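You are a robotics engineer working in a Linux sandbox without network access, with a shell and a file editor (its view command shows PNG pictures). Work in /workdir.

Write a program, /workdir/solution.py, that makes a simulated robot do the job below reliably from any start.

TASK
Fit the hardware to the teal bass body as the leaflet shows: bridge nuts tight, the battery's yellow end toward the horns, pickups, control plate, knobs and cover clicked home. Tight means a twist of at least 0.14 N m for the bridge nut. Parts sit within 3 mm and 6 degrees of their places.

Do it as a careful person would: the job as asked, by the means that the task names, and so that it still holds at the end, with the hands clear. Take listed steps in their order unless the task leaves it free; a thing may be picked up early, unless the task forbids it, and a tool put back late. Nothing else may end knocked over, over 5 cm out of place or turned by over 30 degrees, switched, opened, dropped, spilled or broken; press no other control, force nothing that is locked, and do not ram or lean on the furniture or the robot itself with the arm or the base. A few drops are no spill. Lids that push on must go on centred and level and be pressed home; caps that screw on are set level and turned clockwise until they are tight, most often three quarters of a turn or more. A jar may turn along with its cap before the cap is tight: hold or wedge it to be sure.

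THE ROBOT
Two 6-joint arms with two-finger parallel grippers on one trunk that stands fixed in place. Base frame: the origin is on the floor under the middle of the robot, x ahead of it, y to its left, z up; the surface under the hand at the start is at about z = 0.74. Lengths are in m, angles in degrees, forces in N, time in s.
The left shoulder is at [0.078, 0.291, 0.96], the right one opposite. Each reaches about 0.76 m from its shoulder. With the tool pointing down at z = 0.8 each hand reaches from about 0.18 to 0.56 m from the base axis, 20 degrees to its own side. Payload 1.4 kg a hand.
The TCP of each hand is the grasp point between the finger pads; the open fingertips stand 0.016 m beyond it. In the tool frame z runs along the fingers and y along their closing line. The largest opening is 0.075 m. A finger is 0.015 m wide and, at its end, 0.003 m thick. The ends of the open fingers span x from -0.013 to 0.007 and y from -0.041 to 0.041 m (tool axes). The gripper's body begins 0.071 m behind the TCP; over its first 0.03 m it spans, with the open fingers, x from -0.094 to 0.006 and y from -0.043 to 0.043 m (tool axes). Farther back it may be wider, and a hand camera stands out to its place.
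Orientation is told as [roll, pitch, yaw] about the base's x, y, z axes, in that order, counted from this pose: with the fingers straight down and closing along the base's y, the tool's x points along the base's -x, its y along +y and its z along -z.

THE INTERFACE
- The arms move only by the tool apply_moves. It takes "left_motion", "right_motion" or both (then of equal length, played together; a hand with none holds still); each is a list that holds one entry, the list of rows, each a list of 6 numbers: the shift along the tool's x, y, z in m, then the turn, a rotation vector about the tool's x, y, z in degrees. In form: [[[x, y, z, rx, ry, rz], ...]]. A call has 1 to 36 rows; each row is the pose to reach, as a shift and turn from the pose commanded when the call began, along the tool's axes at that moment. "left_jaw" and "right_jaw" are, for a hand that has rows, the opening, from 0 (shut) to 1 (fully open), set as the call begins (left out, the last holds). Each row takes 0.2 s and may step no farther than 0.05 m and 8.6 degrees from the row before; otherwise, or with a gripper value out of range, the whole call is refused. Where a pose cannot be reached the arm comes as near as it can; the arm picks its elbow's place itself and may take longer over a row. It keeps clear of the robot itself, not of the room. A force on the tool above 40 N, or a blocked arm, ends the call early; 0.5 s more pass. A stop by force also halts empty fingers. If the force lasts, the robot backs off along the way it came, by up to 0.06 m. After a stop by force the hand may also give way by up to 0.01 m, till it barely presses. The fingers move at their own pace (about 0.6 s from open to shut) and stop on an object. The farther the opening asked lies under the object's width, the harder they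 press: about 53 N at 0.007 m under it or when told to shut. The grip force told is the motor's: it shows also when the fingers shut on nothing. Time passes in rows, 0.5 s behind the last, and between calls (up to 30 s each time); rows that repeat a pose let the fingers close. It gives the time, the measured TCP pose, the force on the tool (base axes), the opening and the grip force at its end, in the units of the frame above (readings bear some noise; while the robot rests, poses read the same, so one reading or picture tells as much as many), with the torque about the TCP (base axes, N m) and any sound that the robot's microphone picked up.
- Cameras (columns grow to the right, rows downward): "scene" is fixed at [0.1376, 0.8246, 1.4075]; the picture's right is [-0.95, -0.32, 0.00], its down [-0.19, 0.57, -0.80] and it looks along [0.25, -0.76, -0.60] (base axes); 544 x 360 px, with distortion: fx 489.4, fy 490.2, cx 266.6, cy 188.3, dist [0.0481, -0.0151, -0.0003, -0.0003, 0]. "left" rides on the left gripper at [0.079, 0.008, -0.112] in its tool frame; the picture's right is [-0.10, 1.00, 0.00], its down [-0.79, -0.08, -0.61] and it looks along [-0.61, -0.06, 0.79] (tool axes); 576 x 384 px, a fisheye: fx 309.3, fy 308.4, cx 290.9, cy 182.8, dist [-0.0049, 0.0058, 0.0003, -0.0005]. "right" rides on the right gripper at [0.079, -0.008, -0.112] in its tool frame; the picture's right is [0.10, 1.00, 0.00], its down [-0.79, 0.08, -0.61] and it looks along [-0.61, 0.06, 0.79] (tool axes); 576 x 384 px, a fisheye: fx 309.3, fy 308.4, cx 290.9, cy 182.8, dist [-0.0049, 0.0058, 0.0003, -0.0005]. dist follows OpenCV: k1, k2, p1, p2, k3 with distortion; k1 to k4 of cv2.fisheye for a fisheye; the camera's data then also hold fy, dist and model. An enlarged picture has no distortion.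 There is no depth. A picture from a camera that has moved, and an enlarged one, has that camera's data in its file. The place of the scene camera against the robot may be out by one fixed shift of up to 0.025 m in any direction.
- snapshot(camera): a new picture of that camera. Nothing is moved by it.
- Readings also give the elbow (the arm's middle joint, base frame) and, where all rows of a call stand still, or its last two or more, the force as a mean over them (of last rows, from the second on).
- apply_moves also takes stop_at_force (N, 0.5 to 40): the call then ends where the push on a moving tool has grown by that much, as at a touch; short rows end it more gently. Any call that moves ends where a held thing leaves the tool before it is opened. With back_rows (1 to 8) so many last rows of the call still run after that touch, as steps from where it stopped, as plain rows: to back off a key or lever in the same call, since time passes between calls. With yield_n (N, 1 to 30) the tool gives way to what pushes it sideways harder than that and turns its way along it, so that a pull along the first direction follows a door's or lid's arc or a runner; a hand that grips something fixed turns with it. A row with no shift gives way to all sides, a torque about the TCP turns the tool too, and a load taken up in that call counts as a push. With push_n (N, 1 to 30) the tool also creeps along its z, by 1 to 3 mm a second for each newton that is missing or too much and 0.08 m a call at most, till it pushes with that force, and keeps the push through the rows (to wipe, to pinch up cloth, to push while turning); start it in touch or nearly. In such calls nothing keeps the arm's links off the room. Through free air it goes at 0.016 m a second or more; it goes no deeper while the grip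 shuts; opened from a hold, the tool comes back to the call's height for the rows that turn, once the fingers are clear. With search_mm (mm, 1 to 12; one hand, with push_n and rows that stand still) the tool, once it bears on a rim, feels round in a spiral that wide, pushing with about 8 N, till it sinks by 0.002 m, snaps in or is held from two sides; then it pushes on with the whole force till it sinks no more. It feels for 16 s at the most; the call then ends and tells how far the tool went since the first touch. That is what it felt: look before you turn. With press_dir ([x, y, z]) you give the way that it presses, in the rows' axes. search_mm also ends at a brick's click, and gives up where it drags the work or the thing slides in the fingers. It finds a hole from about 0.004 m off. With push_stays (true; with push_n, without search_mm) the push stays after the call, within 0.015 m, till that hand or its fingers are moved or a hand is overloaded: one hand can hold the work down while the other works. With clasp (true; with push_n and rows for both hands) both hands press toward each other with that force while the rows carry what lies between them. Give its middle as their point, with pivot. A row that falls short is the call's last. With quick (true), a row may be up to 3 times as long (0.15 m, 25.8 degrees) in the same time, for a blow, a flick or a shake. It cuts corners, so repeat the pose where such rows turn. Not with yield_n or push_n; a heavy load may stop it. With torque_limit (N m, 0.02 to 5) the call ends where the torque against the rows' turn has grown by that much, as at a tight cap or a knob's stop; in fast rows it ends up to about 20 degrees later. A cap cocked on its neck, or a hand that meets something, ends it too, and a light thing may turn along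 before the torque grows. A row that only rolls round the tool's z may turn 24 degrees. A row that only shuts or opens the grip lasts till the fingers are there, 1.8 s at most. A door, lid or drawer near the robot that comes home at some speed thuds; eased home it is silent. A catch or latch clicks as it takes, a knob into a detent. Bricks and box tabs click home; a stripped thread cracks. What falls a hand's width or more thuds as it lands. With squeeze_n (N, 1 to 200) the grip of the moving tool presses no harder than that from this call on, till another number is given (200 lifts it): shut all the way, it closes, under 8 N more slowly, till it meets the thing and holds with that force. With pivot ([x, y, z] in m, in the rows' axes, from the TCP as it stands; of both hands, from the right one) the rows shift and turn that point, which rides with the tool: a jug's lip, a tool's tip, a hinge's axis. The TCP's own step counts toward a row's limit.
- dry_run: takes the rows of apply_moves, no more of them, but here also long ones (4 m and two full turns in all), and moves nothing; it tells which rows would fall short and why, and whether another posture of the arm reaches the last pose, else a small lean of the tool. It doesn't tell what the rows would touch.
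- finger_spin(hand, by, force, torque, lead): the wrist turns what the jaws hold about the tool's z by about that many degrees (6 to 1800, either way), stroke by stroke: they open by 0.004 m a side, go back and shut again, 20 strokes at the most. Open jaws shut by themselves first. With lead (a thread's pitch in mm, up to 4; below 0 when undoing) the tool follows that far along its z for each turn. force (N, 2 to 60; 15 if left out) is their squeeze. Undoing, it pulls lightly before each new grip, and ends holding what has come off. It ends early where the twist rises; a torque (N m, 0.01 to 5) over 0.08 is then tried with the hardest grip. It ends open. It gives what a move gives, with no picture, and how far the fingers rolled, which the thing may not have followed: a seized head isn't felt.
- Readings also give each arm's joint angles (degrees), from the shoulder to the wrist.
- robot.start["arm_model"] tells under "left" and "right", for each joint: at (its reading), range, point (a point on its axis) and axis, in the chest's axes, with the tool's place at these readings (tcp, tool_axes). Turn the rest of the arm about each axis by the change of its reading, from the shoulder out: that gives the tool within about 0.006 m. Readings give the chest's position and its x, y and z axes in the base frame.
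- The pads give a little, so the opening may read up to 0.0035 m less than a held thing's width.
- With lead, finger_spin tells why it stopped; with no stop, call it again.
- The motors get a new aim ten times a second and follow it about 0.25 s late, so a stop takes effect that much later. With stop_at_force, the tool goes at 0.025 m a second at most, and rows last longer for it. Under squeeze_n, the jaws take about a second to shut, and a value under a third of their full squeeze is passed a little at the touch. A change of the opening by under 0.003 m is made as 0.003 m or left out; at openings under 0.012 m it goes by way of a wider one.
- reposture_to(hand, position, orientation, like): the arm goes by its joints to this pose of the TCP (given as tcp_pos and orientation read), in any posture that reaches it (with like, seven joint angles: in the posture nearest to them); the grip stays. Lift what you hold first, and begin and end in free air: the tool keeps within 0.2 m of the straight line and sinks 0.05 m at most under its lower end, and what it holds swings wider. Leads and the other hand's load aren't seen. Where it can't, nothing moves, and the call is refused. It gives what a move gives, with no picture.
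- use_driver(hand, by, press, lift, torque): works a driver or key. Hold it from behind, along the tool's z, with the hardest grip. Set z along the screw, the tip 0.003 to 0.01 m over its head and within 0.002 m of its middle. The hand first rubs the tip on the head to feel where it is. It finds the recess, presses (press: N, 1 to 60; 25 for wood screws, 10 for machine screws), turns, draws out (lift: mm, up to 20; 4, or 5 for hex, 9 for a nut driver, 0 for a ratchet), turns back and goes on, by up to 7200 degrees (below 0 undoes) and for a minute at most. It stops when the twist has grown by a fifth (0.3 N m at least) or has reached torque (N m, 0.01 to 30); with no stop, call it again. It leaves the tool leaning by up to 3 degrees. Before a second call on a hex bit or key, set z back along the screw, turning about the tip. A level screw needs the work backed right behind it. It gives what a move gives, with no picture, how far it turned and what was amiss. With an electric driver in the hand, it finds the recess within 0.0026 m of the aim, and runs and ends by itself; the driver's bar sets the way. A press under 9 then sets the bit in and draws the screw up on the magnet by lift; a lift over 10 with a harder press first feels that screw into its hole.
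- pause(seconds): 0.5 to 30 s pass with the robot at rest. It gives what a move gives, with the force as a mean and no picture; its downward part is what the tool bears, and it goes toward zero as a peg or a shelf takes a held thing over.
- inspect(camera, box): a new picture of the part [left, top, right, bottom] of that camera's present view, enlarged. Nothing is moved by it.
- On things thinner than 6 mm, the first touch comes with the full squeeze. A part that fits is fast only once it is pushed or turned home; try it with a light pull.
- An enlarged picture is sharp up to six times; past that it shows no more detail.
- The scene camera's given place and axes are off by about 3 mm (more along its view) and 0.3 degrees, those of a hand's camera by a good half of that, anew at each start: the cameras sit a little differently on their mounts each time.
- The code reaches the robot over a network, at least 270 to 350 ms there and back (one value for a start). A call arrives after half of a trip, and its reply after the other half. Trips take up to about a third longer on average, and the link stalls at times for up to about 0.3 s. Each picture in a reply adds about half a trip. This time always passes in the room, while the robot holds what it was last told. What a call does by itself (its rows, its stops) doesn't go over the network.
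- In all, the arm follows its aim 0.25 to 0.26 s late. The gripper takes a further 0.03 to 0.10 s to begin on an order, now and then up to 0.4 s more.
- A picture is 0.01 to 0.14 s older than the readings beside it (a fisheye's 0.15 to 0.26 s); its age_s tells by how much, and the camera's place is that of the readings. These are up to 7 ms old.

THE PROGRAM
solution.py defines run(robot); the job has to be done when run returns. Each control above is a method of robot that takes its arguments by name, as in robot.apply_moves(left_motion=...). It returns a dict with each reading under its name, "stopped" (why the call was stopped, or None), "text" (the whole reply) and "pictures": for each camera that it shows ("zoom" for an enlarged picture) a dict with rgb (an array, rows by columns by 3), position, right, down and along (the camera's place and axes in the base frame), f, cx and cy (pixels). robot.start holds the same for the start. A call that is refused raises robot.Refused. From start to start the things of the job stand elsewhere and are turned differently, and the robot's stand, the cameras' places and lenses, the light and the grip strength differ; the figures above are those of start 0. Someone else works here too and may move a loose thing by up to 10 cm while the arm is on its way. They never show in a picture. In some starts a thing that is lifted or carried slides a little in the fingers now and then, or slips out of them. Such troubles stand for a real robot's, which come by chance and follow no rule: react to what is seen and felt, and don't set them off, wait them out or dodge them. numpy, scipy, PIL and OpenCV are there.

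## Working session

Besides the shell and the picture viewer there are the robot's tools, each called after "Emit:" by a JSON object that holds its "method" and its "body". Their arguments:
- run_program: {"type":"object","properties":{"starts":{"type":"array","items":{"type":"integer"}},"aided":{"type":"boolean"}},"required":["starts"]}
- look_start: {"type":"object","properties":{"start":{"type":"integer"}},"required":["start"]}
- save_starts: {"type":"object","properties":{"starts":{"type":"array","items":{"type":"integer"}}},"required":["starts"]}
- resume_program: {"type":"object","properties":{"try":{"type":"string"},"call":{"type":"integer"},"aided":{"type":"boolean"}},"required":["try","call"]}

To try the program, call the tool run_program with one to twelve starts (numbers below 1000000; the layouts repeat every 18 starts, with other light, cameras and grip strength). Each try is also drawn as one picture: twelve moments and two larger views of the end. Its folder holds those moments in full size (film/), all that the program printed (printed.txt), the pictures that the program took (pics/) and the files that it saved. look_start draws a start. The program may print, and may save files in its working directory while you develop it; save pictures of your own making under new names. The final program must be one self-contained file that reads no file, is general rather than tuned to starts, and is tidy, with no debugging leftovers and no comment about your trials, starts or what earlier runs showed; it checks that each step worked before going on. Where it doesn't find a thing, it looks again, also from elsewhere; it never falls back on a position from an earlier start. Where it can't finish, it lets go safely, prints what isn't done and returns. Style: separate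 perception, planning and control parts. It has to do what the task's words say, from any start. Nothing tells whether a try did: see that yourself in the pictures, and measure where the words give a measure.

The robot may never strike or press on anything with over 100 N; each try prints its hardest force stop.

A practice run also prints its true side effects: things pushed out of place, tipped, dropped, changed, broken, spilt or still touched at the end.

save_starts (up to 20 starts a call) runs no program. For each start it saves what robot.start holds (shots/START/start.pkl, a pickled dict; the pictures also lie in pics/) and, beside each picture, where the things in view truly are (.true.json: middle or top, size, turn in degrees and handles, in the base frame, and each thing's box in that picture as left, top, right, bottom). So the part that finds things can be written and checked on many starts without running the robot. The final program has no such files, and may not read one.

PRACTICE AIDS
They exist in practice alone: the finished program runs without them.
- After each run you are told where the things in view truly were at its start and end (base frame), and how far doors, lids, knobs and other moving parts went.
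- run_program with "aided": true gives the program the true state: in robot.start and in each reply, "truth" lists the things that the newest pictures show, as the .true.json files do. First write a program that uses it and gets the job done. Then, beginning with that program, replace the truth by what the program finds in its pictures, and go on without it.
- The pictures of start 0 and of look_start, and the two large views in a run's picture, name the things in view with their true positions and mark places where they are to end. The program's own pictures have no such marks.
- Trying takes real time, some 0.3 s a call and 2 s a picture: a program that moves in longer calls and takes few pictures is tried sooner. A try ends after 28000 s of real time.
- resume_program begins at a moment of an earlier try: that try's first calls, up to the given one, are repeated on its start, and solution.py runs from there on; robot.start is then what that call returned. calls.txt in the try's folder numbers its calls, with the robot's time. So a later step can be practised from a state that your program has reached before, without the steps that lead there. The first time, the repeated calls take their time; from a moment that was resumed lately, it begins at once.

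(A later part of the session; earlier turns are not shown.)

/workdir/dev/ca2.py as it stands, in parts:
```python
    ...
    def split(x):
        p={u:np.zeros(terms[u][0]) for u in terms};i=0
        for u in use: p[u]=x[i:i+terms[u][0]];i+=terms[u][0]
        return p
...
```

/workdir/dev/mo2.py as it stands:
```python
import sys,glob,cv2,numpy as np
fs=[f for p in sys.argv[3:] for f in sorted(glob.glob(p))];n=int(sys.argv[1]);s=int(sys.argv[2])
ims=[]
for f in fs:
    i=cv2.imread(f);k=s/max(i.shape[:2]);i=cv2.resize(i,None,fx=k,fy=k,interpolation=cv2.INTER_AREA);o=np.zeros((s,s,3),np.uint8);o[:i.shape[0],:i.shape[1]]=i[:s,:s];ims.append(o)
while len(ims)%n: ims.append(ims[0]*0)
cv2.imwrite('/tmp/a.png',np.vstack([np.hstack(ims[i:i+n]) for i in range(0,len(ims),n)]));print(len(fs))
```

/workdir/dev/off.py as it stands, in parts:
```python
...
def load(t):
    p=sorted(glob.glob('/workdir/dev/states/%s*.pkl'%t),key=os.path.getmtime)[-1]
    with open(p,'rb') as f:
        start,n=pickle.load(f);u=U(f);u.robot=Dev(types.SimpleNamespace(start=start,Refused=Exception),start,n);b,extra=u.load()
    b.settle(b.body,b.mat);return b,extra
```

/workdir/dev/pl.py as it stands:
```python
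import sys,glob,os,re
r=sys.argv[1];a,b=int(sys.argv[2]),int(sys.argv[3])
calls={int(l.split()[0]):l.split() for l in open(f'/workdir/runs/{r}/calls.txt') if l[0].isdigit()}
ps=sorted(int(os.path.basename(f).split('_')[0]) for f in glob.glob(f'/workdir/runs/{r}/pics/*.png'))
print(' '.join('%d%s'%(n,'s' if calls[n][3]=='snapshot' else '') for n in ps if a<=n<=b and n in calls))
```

View /tmp/a.png

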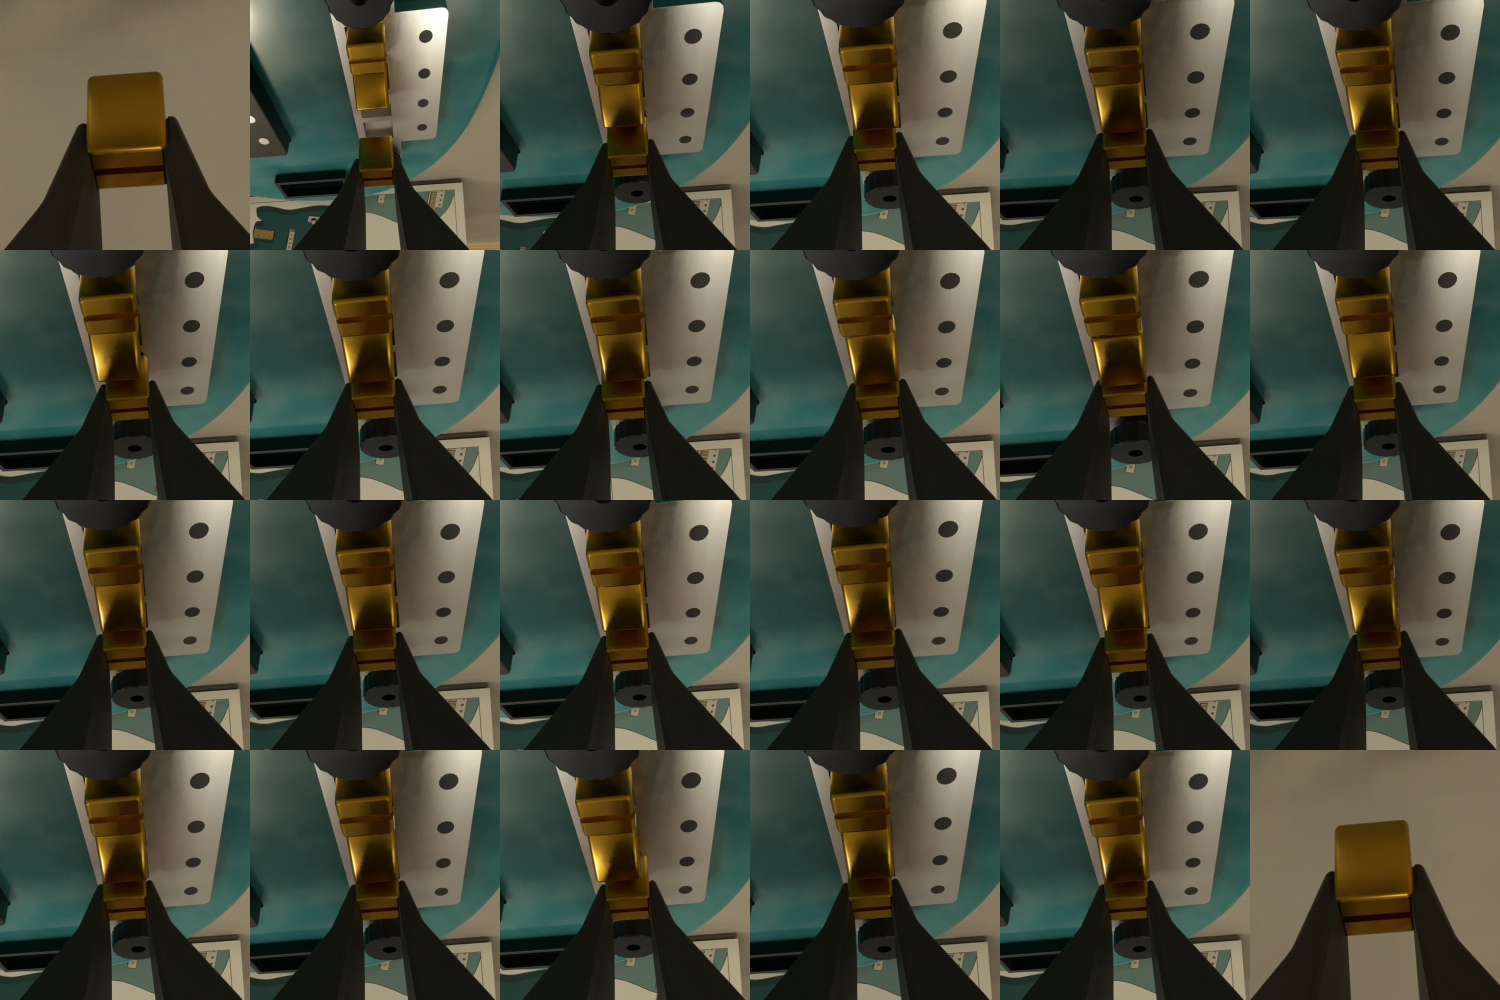

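```bash
cd /workdir/runs/051_start127/pics; python3 /workdir/dev/mo2.py 6 250 $(for n in 785 787 794 799 801 808 814 821 826 833 839 855 857 863 870 878 895 900; do ls ${n}_*.png; done); sed -n '795,835p' ../calls.txt | tr '\n' ';' | cut -c1-1200
```

```text
18
795 1773.2 s inspect;796 1775.4 s apply_moves;797 1776.8 s apply_moves;798 1778.7 s apply_moves;799 1780.1 s apply_moves;800 1781.5 s apply_moves;801 1781.8 s inspect;802 1783.9 s apply_moves;803 1785.3 s apply_moves;804 1786.7 s apply_moves;805 1788.7 s apply_moves;806 1790.8 s apply_moves;807 1791.1 s inspect;808 1795.0 s apply_moves;809 1797.0 s apply_moves;810 1798.6 s apply_moves;811 1800.1 s apply_moves;812 1801.5 s apply_moves;813 1803.3 s apply_moves;814 1805.0 s apply_moves;815 1805.3 s inspect;816 1808.5 s apply_moves;817 1808.8 s inspect;818 1809.3 s snapshot;819 1814.4 s apply_moves;820 1814.7 s inspect;821 1815.2 s snapshot;822 1818.4 s apply_moves;823 1823.7 s apply_moves;824 1824.0 s inspect;825 1825.9 s apply_moves;826 1827.3 s apply_moves;827 1829.3 s apply_moves;828 1830.9 s apply_moves;829 1833.0 s apply_moves;830 1833.3 s inspect;831 1835.8 s apply_moves;832 1836.1 s inspect;833 1838.0 s apply_moves;834 1839.7 s apply_moves;835 1841.1 s apply_moves;
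```

View /tmp/a.png

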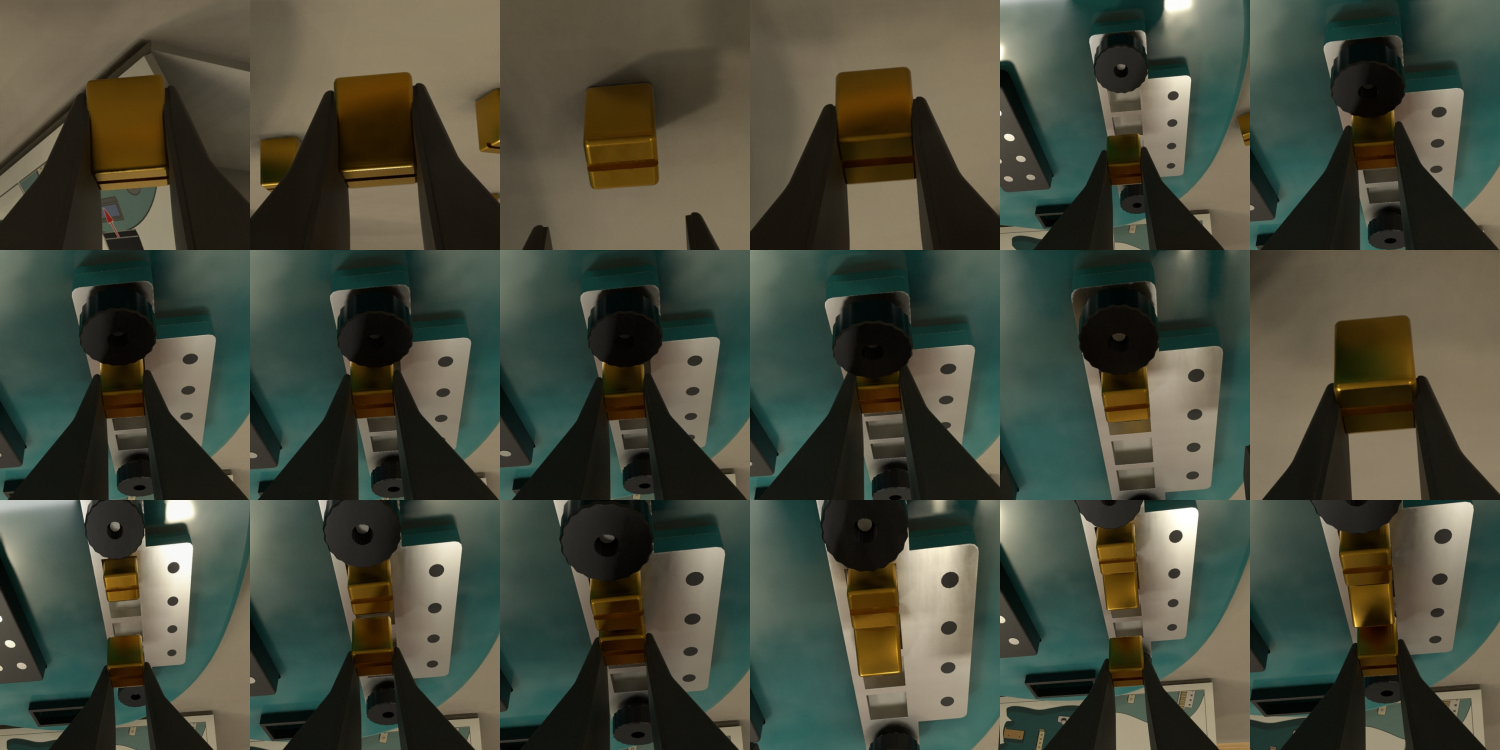

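```bash
cd /workdir/runs/051_start127/pics; python3 /workdir/dev/mo2.py 6 250 $(for n in 1076 1078 1085 1127 1134 1141 1153 1203 1210 1216 1228 1247 1249 1255 1258 1264 1281 1283 1290 1296 1298 1305 1311 1318 1324 1326 1328 1330 1344 1346; do ls ${n}_*.png; done)
```

```text
30
```

View /tmp/a.png

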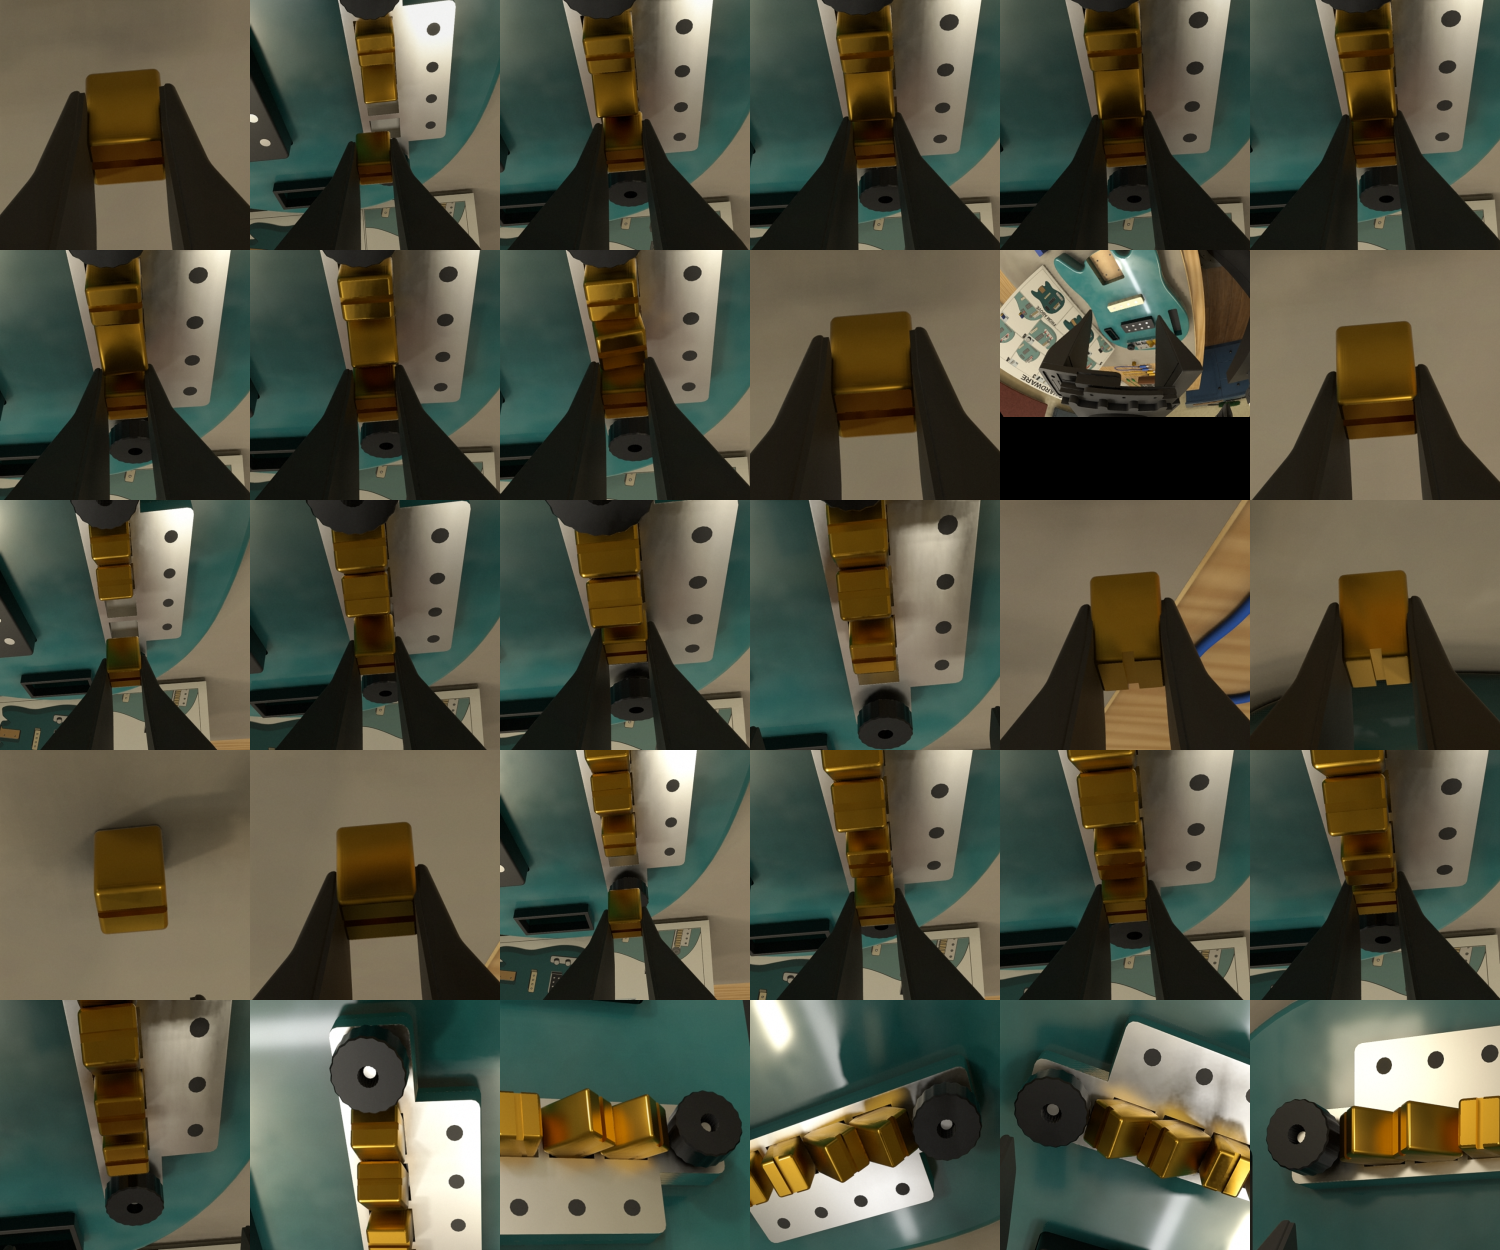

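```bash
cd /workdir/runs/051_start131/pics; python3 /workdir/dev/mo2.py 6 250 $(for n in 1430 1431 1433 1434 1436 1437 1440 1458 1459 1461 1462 1466 1472 1474 1484 1490 1492 1497 1503 1515 1519 1520 1523 1524 1527 1532 1534 1543 1550 1552 1556 1562 1571 1573 1576 1578 1583 1585 1589 1592 1597 1599; do ls ${n}_*.png; done)
```

```text
42
```

View /tmp/a.png

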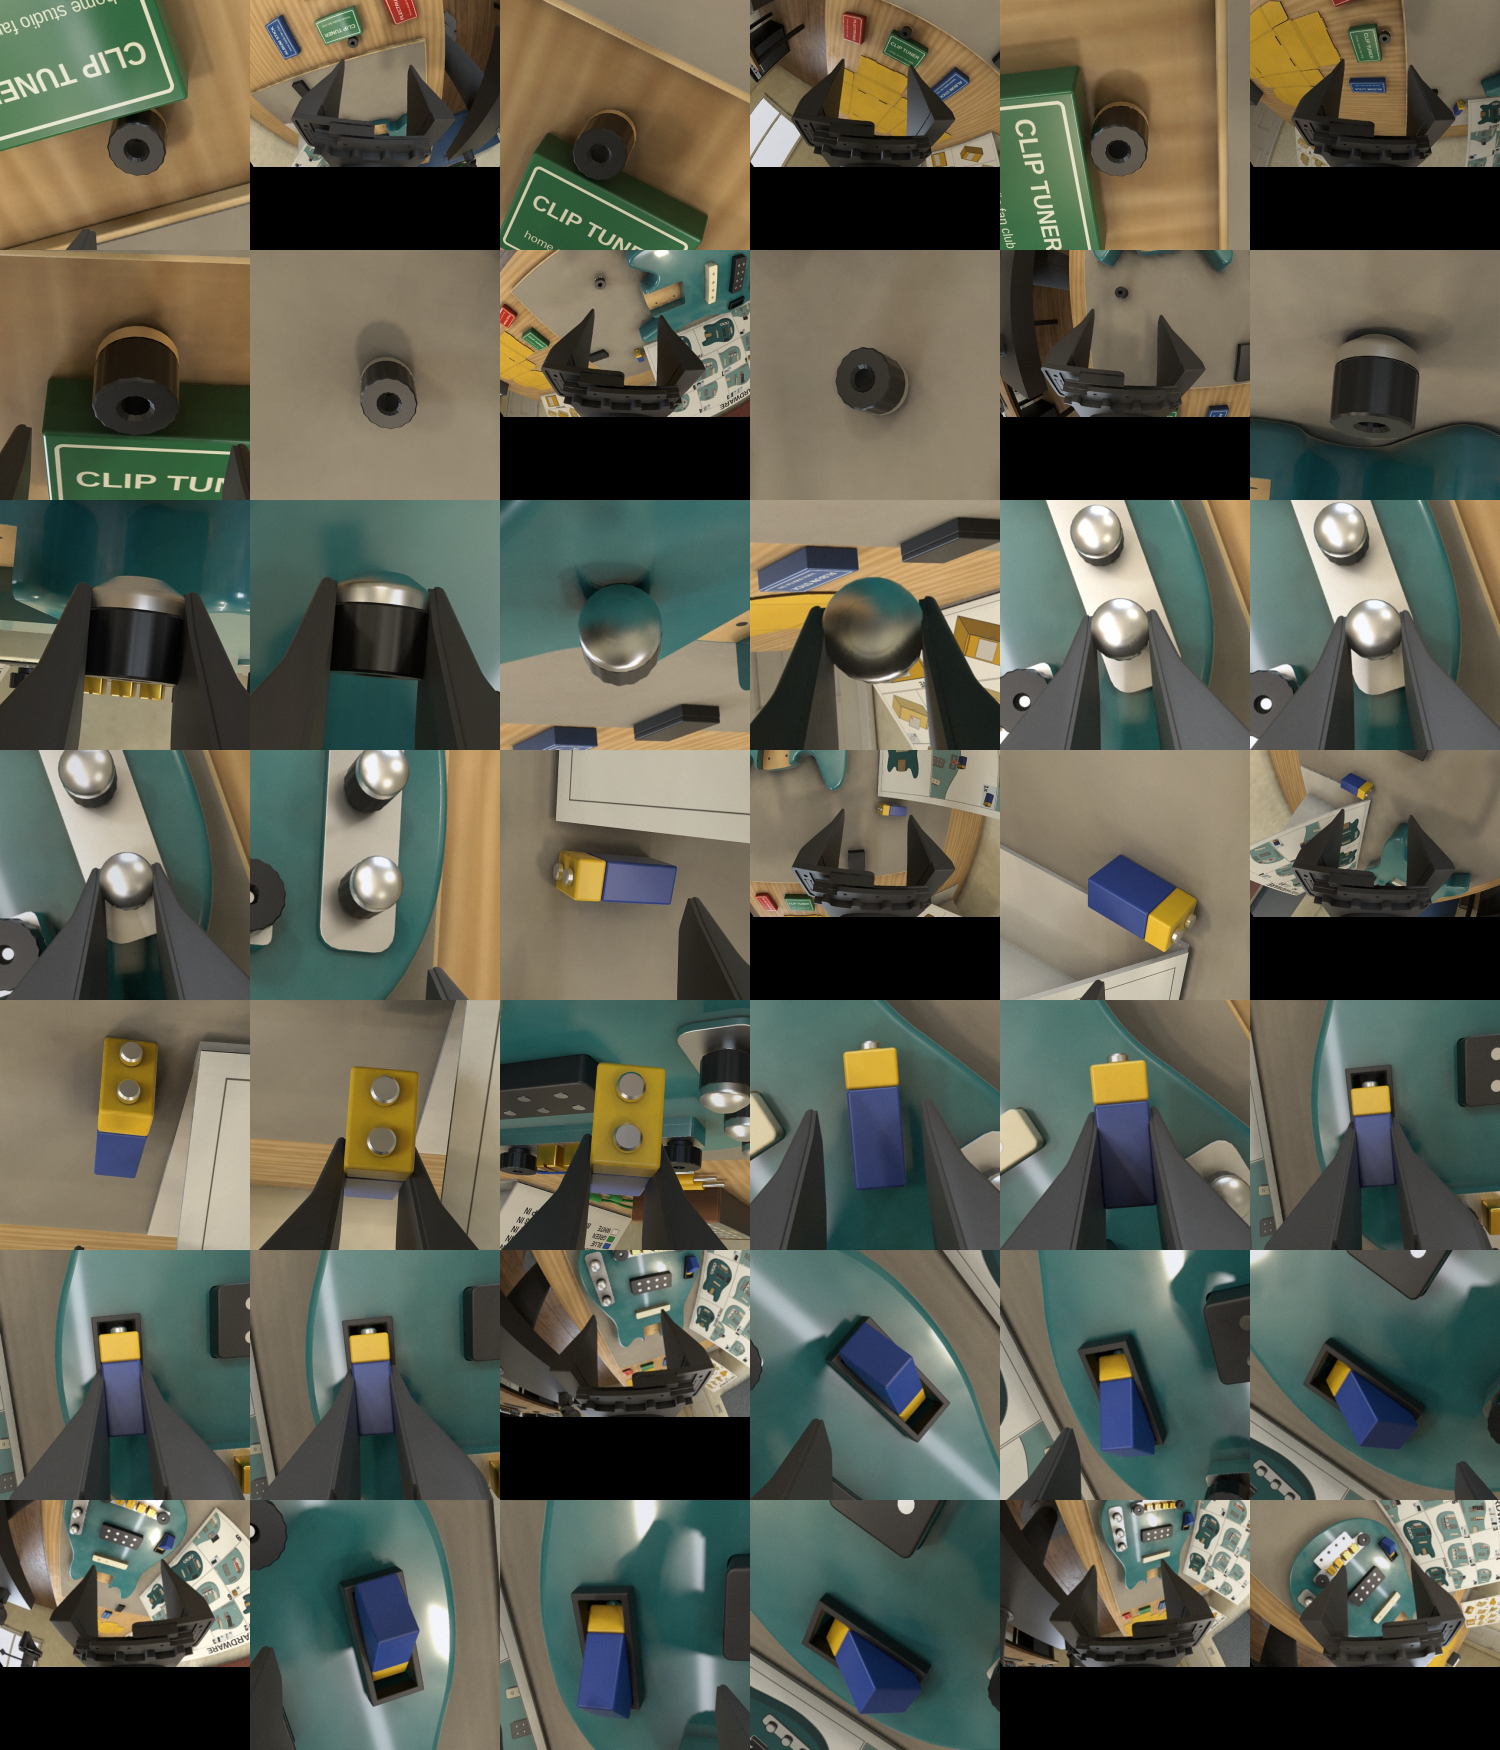

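```bash
cd /workdir; python3 dev/pl.py 051_start131 640 1130; cd runs/051_start131/pics; python3 - <<'E'
import json,glob,os,numpy as np
for f in sorted(glob.glob('*_zoom.json'),key=lambda f:int(f.split('_')[0])):
    n=int(f.split('_')[0])
    if 690<n<1130:
        j=json.load(open(f));p=np.array(j['position']);a=np.array(j['along']);q=p+a*(.765-p[2])/a[2];print(n,'%d,%d'%tuple(q[:2]*1e3),end='; ')
E
```

```text
703 705 706 708 709 711 712 716 722 724 731 736 742 744 745 748 749 752 758 760 768 774 776 782 787s 794s 800s 802 803 805 806 811 818s 820 827 833 839 845 847s 848 850 851s 853s 854 857 858 863 865 867 869 871 873s 876 879 880s 882 883s 885 886 888 889s 894 896 898 900 902 905 906 908 909 912s 913 917s 919 921s 923 925s 927s 929 931 933 935 938 939s 942 943s 945s 946 948 949s 955 957 959s 961 963 966 968 970 973 975 978 979 983 984 987 988 992 994 996 999 1001s 1003 1006 1008 1010 1012 1014 1016 1018 1021 1024 1027 1030s 1032 1035 1037 1039 1041 1043 1045 1047 1049 1051 1053 1055 1057 1060 1062 1065 1069 1070 1073 1074 1077 1094 1095 1098 1099 1103 1110 1112 1117 1123
703 657,101; 705 584,358; 708 464,295; 711 578,294; 716 538,376; 722 530,379; 724 544,96; 731 516,101; 736 503,104; 742 544,98; 744 592,360; 748 651,147; 752 689,313; 758 696,313; 760 419,222; 768 443,323; 774 444,321; 776 560,93; 782 540,100; 787 538,102; 794 526,103; 800 568,97; 802 683,235; 805 567,323; 811 590,207; 818 582,204; 820 621,90; 827 587,97; 833 581,99; 839 565,101; 845 629,91; 847 645,460; 850 538,635; 853 504,658; 857 584,484; 867 616,422; 869 633,454; 871 684,405; 873 629,420; 876 514,438; 879 688,564; 882 512,586; 885 646,418; 888 581,442; 898 490,529; 900 535,564; 902 508,526; 905 591,441; 908 524,405; 912 655,333; 923 636,413; 925 667,442; 927 617,363; 929 581,447; 931 661,399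; 933 697,418; 935 513,449; 938 619,412; 942 509,721; 945 629,665; 948 521,437; 959 520,498; 961 599,563; 963 638,601; 966 602,551; 968 551,518; 970 611,539; 973 575,467; 975 517,428; 978 528,449; 983 467,599; 987 560,443; 996 588,454; 999 564,406; 1001 643,409; 1003 617,400; 1041 496,-297; 1043 484,-22; 1045 470,134; 1047 569,-364; 1049 488,-64; 1051 324,-101; 1053 394,-68; 1055 395,-36; 1057 375,-123; 1060 491,230; 1062 456,-31; 1065 714,257; 1069 785,284; 1073 713,-382; 1077 -400,695; 1094 440,7; 1098 285,-70; 1103 472,-7; 1110 467,0; 1112 592,97; 1117 575,100; 1123 572,101; 
```

```bash
cd /workdir/runs/051_start131/pics; python3 /workdir/dev/mo2.py 8 190 $(for n in 847 848 850 853 857 863 867 869 871 873 876 879 882 885 888 898 900 902 905 908 912 923 925 927 929 931 933 935 938 942 945 948 959 961 963 966 968 970 973 975 978 983 987 996 999 1001 1003 1041 1045 1060 1062 1065 1069 1073 1077 1094; do ls ${n}_*.png; done)
```

```text
56
```

View /tmp/a.png

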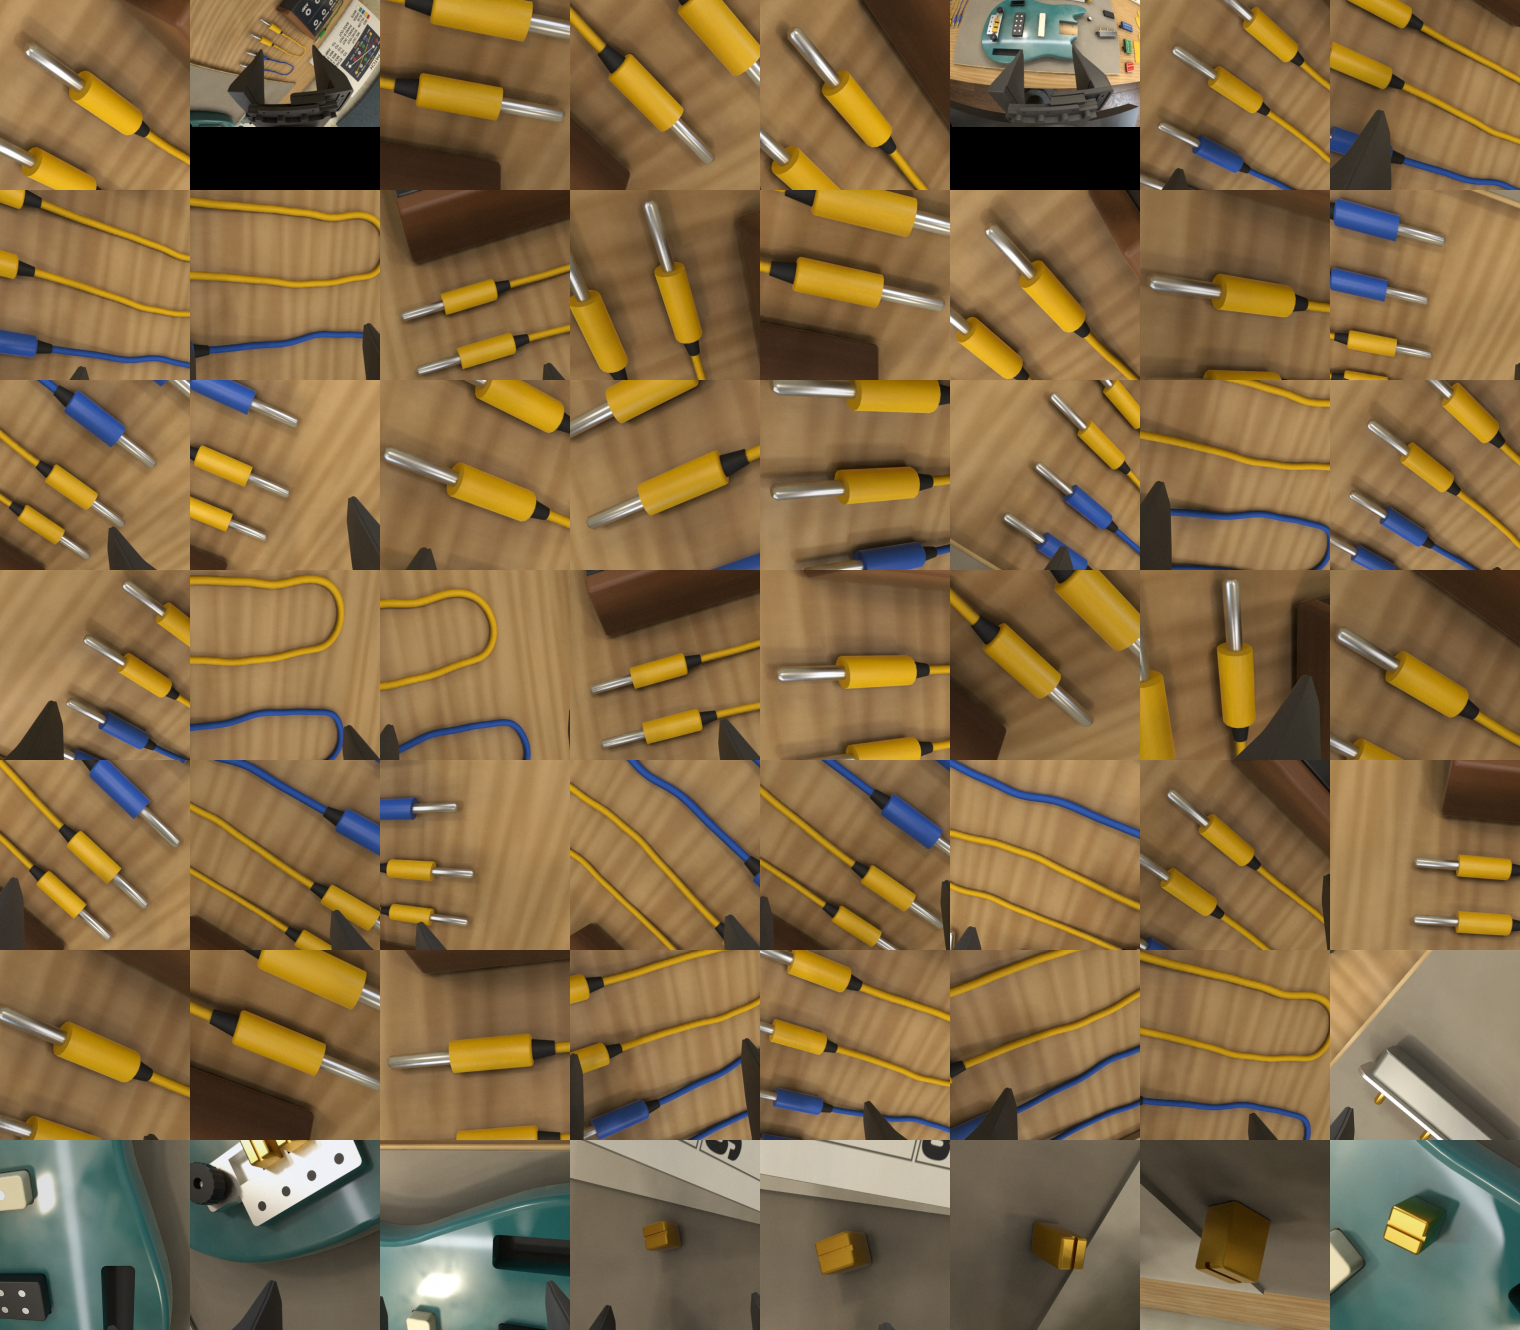

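```bash
cd /workdir/runs/051_start131/pics; ls | grep png | awk -F_ '$1>=44 && $1<=150' | tr '\n' ' '; python3 /workdir/dev/mo2.py 4 380 $(ls | grep -E "_(left|right).png" | awk -F_ '$1>=47 && $1<=100'); cat /workdir/src/57_spot.py
```

```text
046_right.png 049_right.png 052_right.png 056_right.png 059_right.png 063_right.png 066_right.png 068_right.png 071_right.png 073_right.png 077_right.png 080_right.png 084_left.png 086_left.png 089_left.png 091_left.png 094_left.png 096_left.png 100_zoom.png 104_zoom.png 107_zoom.png 109_zoom.png 111_zoom.png 114_zoom.png 117_zoom.png 121_zoom.png 124_zoom.png 126_zoom.png 129_zoom.png 131_zoom.png 134_zoom.png 136_zoom.png 138_zoom.png 140_zoom.png 143_zoom.png 145_zoom.png 147_zoom.png 149_zoom.png 17


# ======================================================================================
# Perception: what lies on the mat and the table
# ======================================================================================

def disc(diameter):
    return cv2.getStructuringElement(cv2.MORPH_ELLIPSE, (diameter, diameter))


def tidy(mask, closing, opening):
    """A mask with its gaps and holes filled and its thin streaks taken off."""
    mask = cv2.morphologyEx(mask.astype(np.uint8), cv2.MORPH_CLOSE, disc(closing))
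    for outline in cv2.findContours(mask, cv2.RETR_EXTERNAL, cv2.CHAIN_APPROX_SIMPLE)[0]:
        if cv2.contourArea(outline) < 6000:
            cv2.fillPoly(mask, [outline], 1)
    return cv2.morphologyEx(mask, cv2.MORPH_OPEN, disc(opening))


def silhouettes(view, placed, grown):
    """The pixels that these shapes cover, grown by so many m."""
    mask = np.zeros(view.rgb.shape[:2], np.uint8)
    for shape, pose in placed:
        for solid in shape.solids:
            corners = apply(pose, solid.corners)
            corners = corners[angle(corners - view.eye, view.pose[:3, 2]) < 75]
            if len(corners):
                hull = cv2.convexHull(view.project(corners).clip(-3000, 3000).astype(np.int32))
                rim = 2 * (grown + solid.radius) * view.scale(corners.mean(0))
                cv2.fillPoly(mask, [hull], 1)
                cv2.polylines(mask, [hull], True, 1, int(np.clip(rim, 1, 60)))
    return mask


def within_mat(points):
    """How far these points of the mat's frame lie within its rim."""
    return np.minimum(0.2585 - np.abs(points[..., 0] - 0.1035), 0.3855 - np.abs(points[..., 1]))


def coloured(warm, green):
    """Where these tones are yellow, and where they are blue."""
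    return (green > 0.2) & (warm > 0.55), (green < -0.07) & (warm < -0.3)


class Ground:
    """A view spread over the mat and the table beside it, in cells of the mat's frame."""

    CELL = 0.001
    PLACES = np.stack(np.mgrid[-0.25:0.44:CELL, -0.62:0.62:CELL, 0:1], -1)[:, :, 0].astype("f")

    def __init__(self, view, mat, body, brink):
        self.view, self.mat, self.level = view, mat, MAT_TOP
        eye = apply(inverse(mat), view.eye)
        reach = min(0.45, 1.8 * eye[2])
        near = np.linalg.norm(self.PLACES[::4, ::4] - eye, axis=2) < reach
        rows, columns = (np.flatnonzero(near.any(k)) * 4 for k in (1, 0))
        local = self.PLACES[rows[0]:rows[-1] + 1, columns[0]:columns[-1] + 1]
        self.corner, self.points = local[0, 0], apply(mat, local)
        self.pixels = view.project(self.points)
        covered = np.zeros(view.rgb.shape[:2], np.uint8)
        for height in (0, -20, -40):
            outline = view.project(apply(body, layers(BODY_OUTLINE, height) * MM))
            outline = [outline.clip(-3000, 3000).astype(np.int32)]
            cv2.fillPoly(covered, outline, 1)
            cv2.polylines(covered, outline, True, 1, int(0.018 * view.scale(body[:3, 3])))
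        coarse = local[::4, ::4].reshape(-1, 3)
        hidden = (LEAFLET.hides(eye, coarse, 0.008)
                  | PLATFORM.hides(view.eye, apply(mat, coarse), 0.006))
        hidden = np.kron(hidden.reshape(local[::4, ::4].shape[:2]), np.ones((4, 4), bool))
        ahead = self.points[..., 0]
        self.inland = ahead + (ahead - view.eye[0]) * (MAT_TOP - TABLE_TOP) / eye[2] - brink
        self.shown = ((self.spread(view.clear() & (covered == 0)) > 0.99) & (self.inland > -0.003)
                      & ((self.pixels > 3) & (self.pixels < view.size - 4)).all(-1)
                      & (np.linalg.norm(local - eye, axis=2) < reach)
                      & ~hidden[:ahead.shape[0], :ahead.shape[1]])
        self.sort_colours(within_mat(local))

    def sort_colours(self, inside):
        """Mark the cells by what they show; inside is how far each lies within the mat."""
        octave = int(np.clip(np.log2(self.view.focal[0] / 300), 0, 2))
        light, warm, green = tones(self.view, self.points, octave)
        slope = np.hypot(*np.gradient(light))
        grey = (np.abs(warm) < 0.13) & (np.abs(green) < 0.04)
        wood = (np.abs(warm - 0.45) < 0.2) & (green > 0.01) & (green < 0.14)
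        light = light - self.usual(light, np.where(inside > 0, grey, wood) & self.shown)
        rim = (np.abs(inside) < 0.014) & (warm > 0) & (warm < 0.7) & (np.abs(green - 0.05) < 0.08)
        self.bare = (np.where(inside > 0, grey, wood) | rim) & (light > -1) & (light < 0.4)
        self.yellow, self.blue = coloured(warm, green)
        hue = np.abs(green + 0.02 - 0.2 * warm)
        unlike = ((light < -0.45) | (light > 0.3) | (warm < -0.09)
                  | (inside < -0.008) & (warm < 0.24))
        self.pale = ((hue < 0.07) & (np.abs(warm) < 0.3) & unlike
                     | (hue < 0.1) & (warm < 0.8) & (light < -0.9)
                     | (slope > 0.07) & (inside > 0.008))
        self.pale &= (cv2.dilate(self.blue.astype(np.uint8), disc(5)) == 0) & ~self.yellow

    def spread(self, image):
        return sample(image.astype(np.float32), self.pixels)

    def behind(self, cells, points):
        """What these cells hold where the view sees the points."""
        eye = self.view.eye
        flat = eye + (points - eye) * (MAT_TOP - eye[2]) / (points[..., 2:] - eye[2])
        index = (apply(inverse(self.mat), flat) - self.corner)[..., 1::-1] / self.CELL
        return sample(np.pad(cells.astype(np.uint8), 1), index + 1) > 0

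    @staticmethod
    def usual(light, plain):
        """The brightness of the bare ground about each cell."""
        if not plain.any():
            return light
        small, weight = light[::6, ::6], plain[::6, ::6].astype(np.float32)
        usual = np.full_like(small, np.median(light[plain]))
        for width in (20, 10, 6):
            trust = weight * np.exp(-((small - usual) / 0.3) ** 2) + 1e-3
            usual += (cv2.GaussianBlur(trust * (small - usual) * weight, (0, 0), width)
                      / (cv2.GaussianBlur(trust, (0, 0), width) + 0.02))
        return cv2.resize(usual, light.shape[::-1])

    def without(self, known, grown):
        """The cells in view that none of the known parts covers."""
        covered = silhouettes(self.view, [(part.kind.shape, part.pose) for part in known], grown)
        return self.shown & (self.spread(covered) < 0.5)

    def blobs(self, known):
        """Patches that may be parts, other than the known ones; the largest come first."""
        free = self.without(known, 0.005)
        cut = cv2.dilate((~self.shown).astype(np.uint8), disc(5)) > 0
        found = []
        for colour, mask in (("blue", tidy(self.blue & free, 3, 11)),
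                             ("yellow", tidy(self.yellow & free, 5, 7)),
                             ("pale", tidy(self.pale & free, 7, 9)),
                             ("broken", tidy(self.pale & free, 15, 11))):
            count, labels = cv2.connectedComponents(mask)
            for own in (labels == k for k in range(1, count)):
                middle, sides, _ = cv2.minAreaRect(self.points[own][:, :2].astype(np.float32))
                ray = np.r_[middle, self.level] - self.view.eye
                found.append(Blob(colour, self.view.eye + ray * (1 + 0.008 / ray[2]), max(sides),
                                  cut[own].any()))
        return sorted((blob for blob in found if blob.kinds()), key=lambda blob: -blob.length)


class BodyTop(Ground):
    """A view spread over the top of the body, where a part may have come to lie."""

    def __init__(self, view, body):
        local = np.stack(np.mgrid[-0.22:0.22:self.CELL, -0.16:0.14:self.CELL, 0:1], -1)[:, :, 0]
        self.view, self.level, self.points = view, BODY_TOP, apply(body, local)
        self.pixels = view.project(self.points)
        top = np.zeros(local.shape[:2], np.uint8)
        for outline, value in ((BODY_OUTLINE, 1), *product(HOLLOWS, [0])):
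            cells = (outline * MM - local[0, 0, :2]) / self.CELL
            cv2.fillPoly(top, [cells[:, ::-1].astype(np.int32)], value)
        covered = silhouettes(view, [(Shape([solid]), body) for solid in BODY.solids], 0.002)
        self.shown = ((self.spread(view.clear() & (covered == 0)) > 0.99) & (top > 0)
                      & ((self.pixels > 3) & (self.pixels < view.size - 4)).all(-1))
        self.yellow, self.blue = coloured(*tones(view, self.points)[1:])
        self.pale = (self.spread(teal(view)) < 0.5) & ~self.yellow & ~self.blue


@dataclass(eq=False)
class Blob:
    """A patch of one sort in a view; it may be cut off by what hides the rest."""
    sort: str
    point: np.ndarray
    length: float
    cut: bool

    SIZES = {"blue": [(BATTERY, 14, 65)], "yellow": [(SADDLE, 7, 40)],
             "broken": [(COVER, 40, 200), (WIDE_PICKUP, 60, 260), (SLIM_PICKUP, 60, 260),
                        (BRIDGE, 60, 260), (PLATE, 60, 260)]}
    SIZES["pale"] = [(SADDLE, 12, 45), (NUT, 12, 70), (KNOB, 12, 70)] + SIZES["broken"]

    def kinds(self):
        """The sorts of hardware that could make such a patch."""
        return [kind for kind, low, high in self.SIZES[self.sort]
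                if low * (0.6 if self.cut else 1) < self.length / MM < high]

    def span(self, kind):
        """How far from the patch's middle such a part's middle may lie."""
        return np.clip(abs(self.length - 0.85 * kind.size) / 2 + 0.008, 0.008, 0.06)


def carve(grounds, known, places):
    """How high unknown things stand at these places: the room that no view shows to be empty."""
    levels = TABLE_TOP + np.arange(3, 34, 3) * MM
    points = places[..., None, :] * [1, 1, 0] + levels[:, None] * Z
    taken = empty = False
    for ground in grounds:
        free = ground.without(known, 0.003) & (ground.inland > 0.006)
        filled = cv2.morphologyEx((free & ~ground.bare).astype(np.uint8), cv2.MORPH_OPEN, disc(3))
        filled = cv2.morphologyEx(filled, cv2.MORPH_CLOSE, disc(7)) > 0
        taken = taken | ground.behind(free & filled, points)
        empty = empty | ground.behind(free & ~filled, points)
    return np.where(taken & ~empty, levels, 0).max(-1)
```

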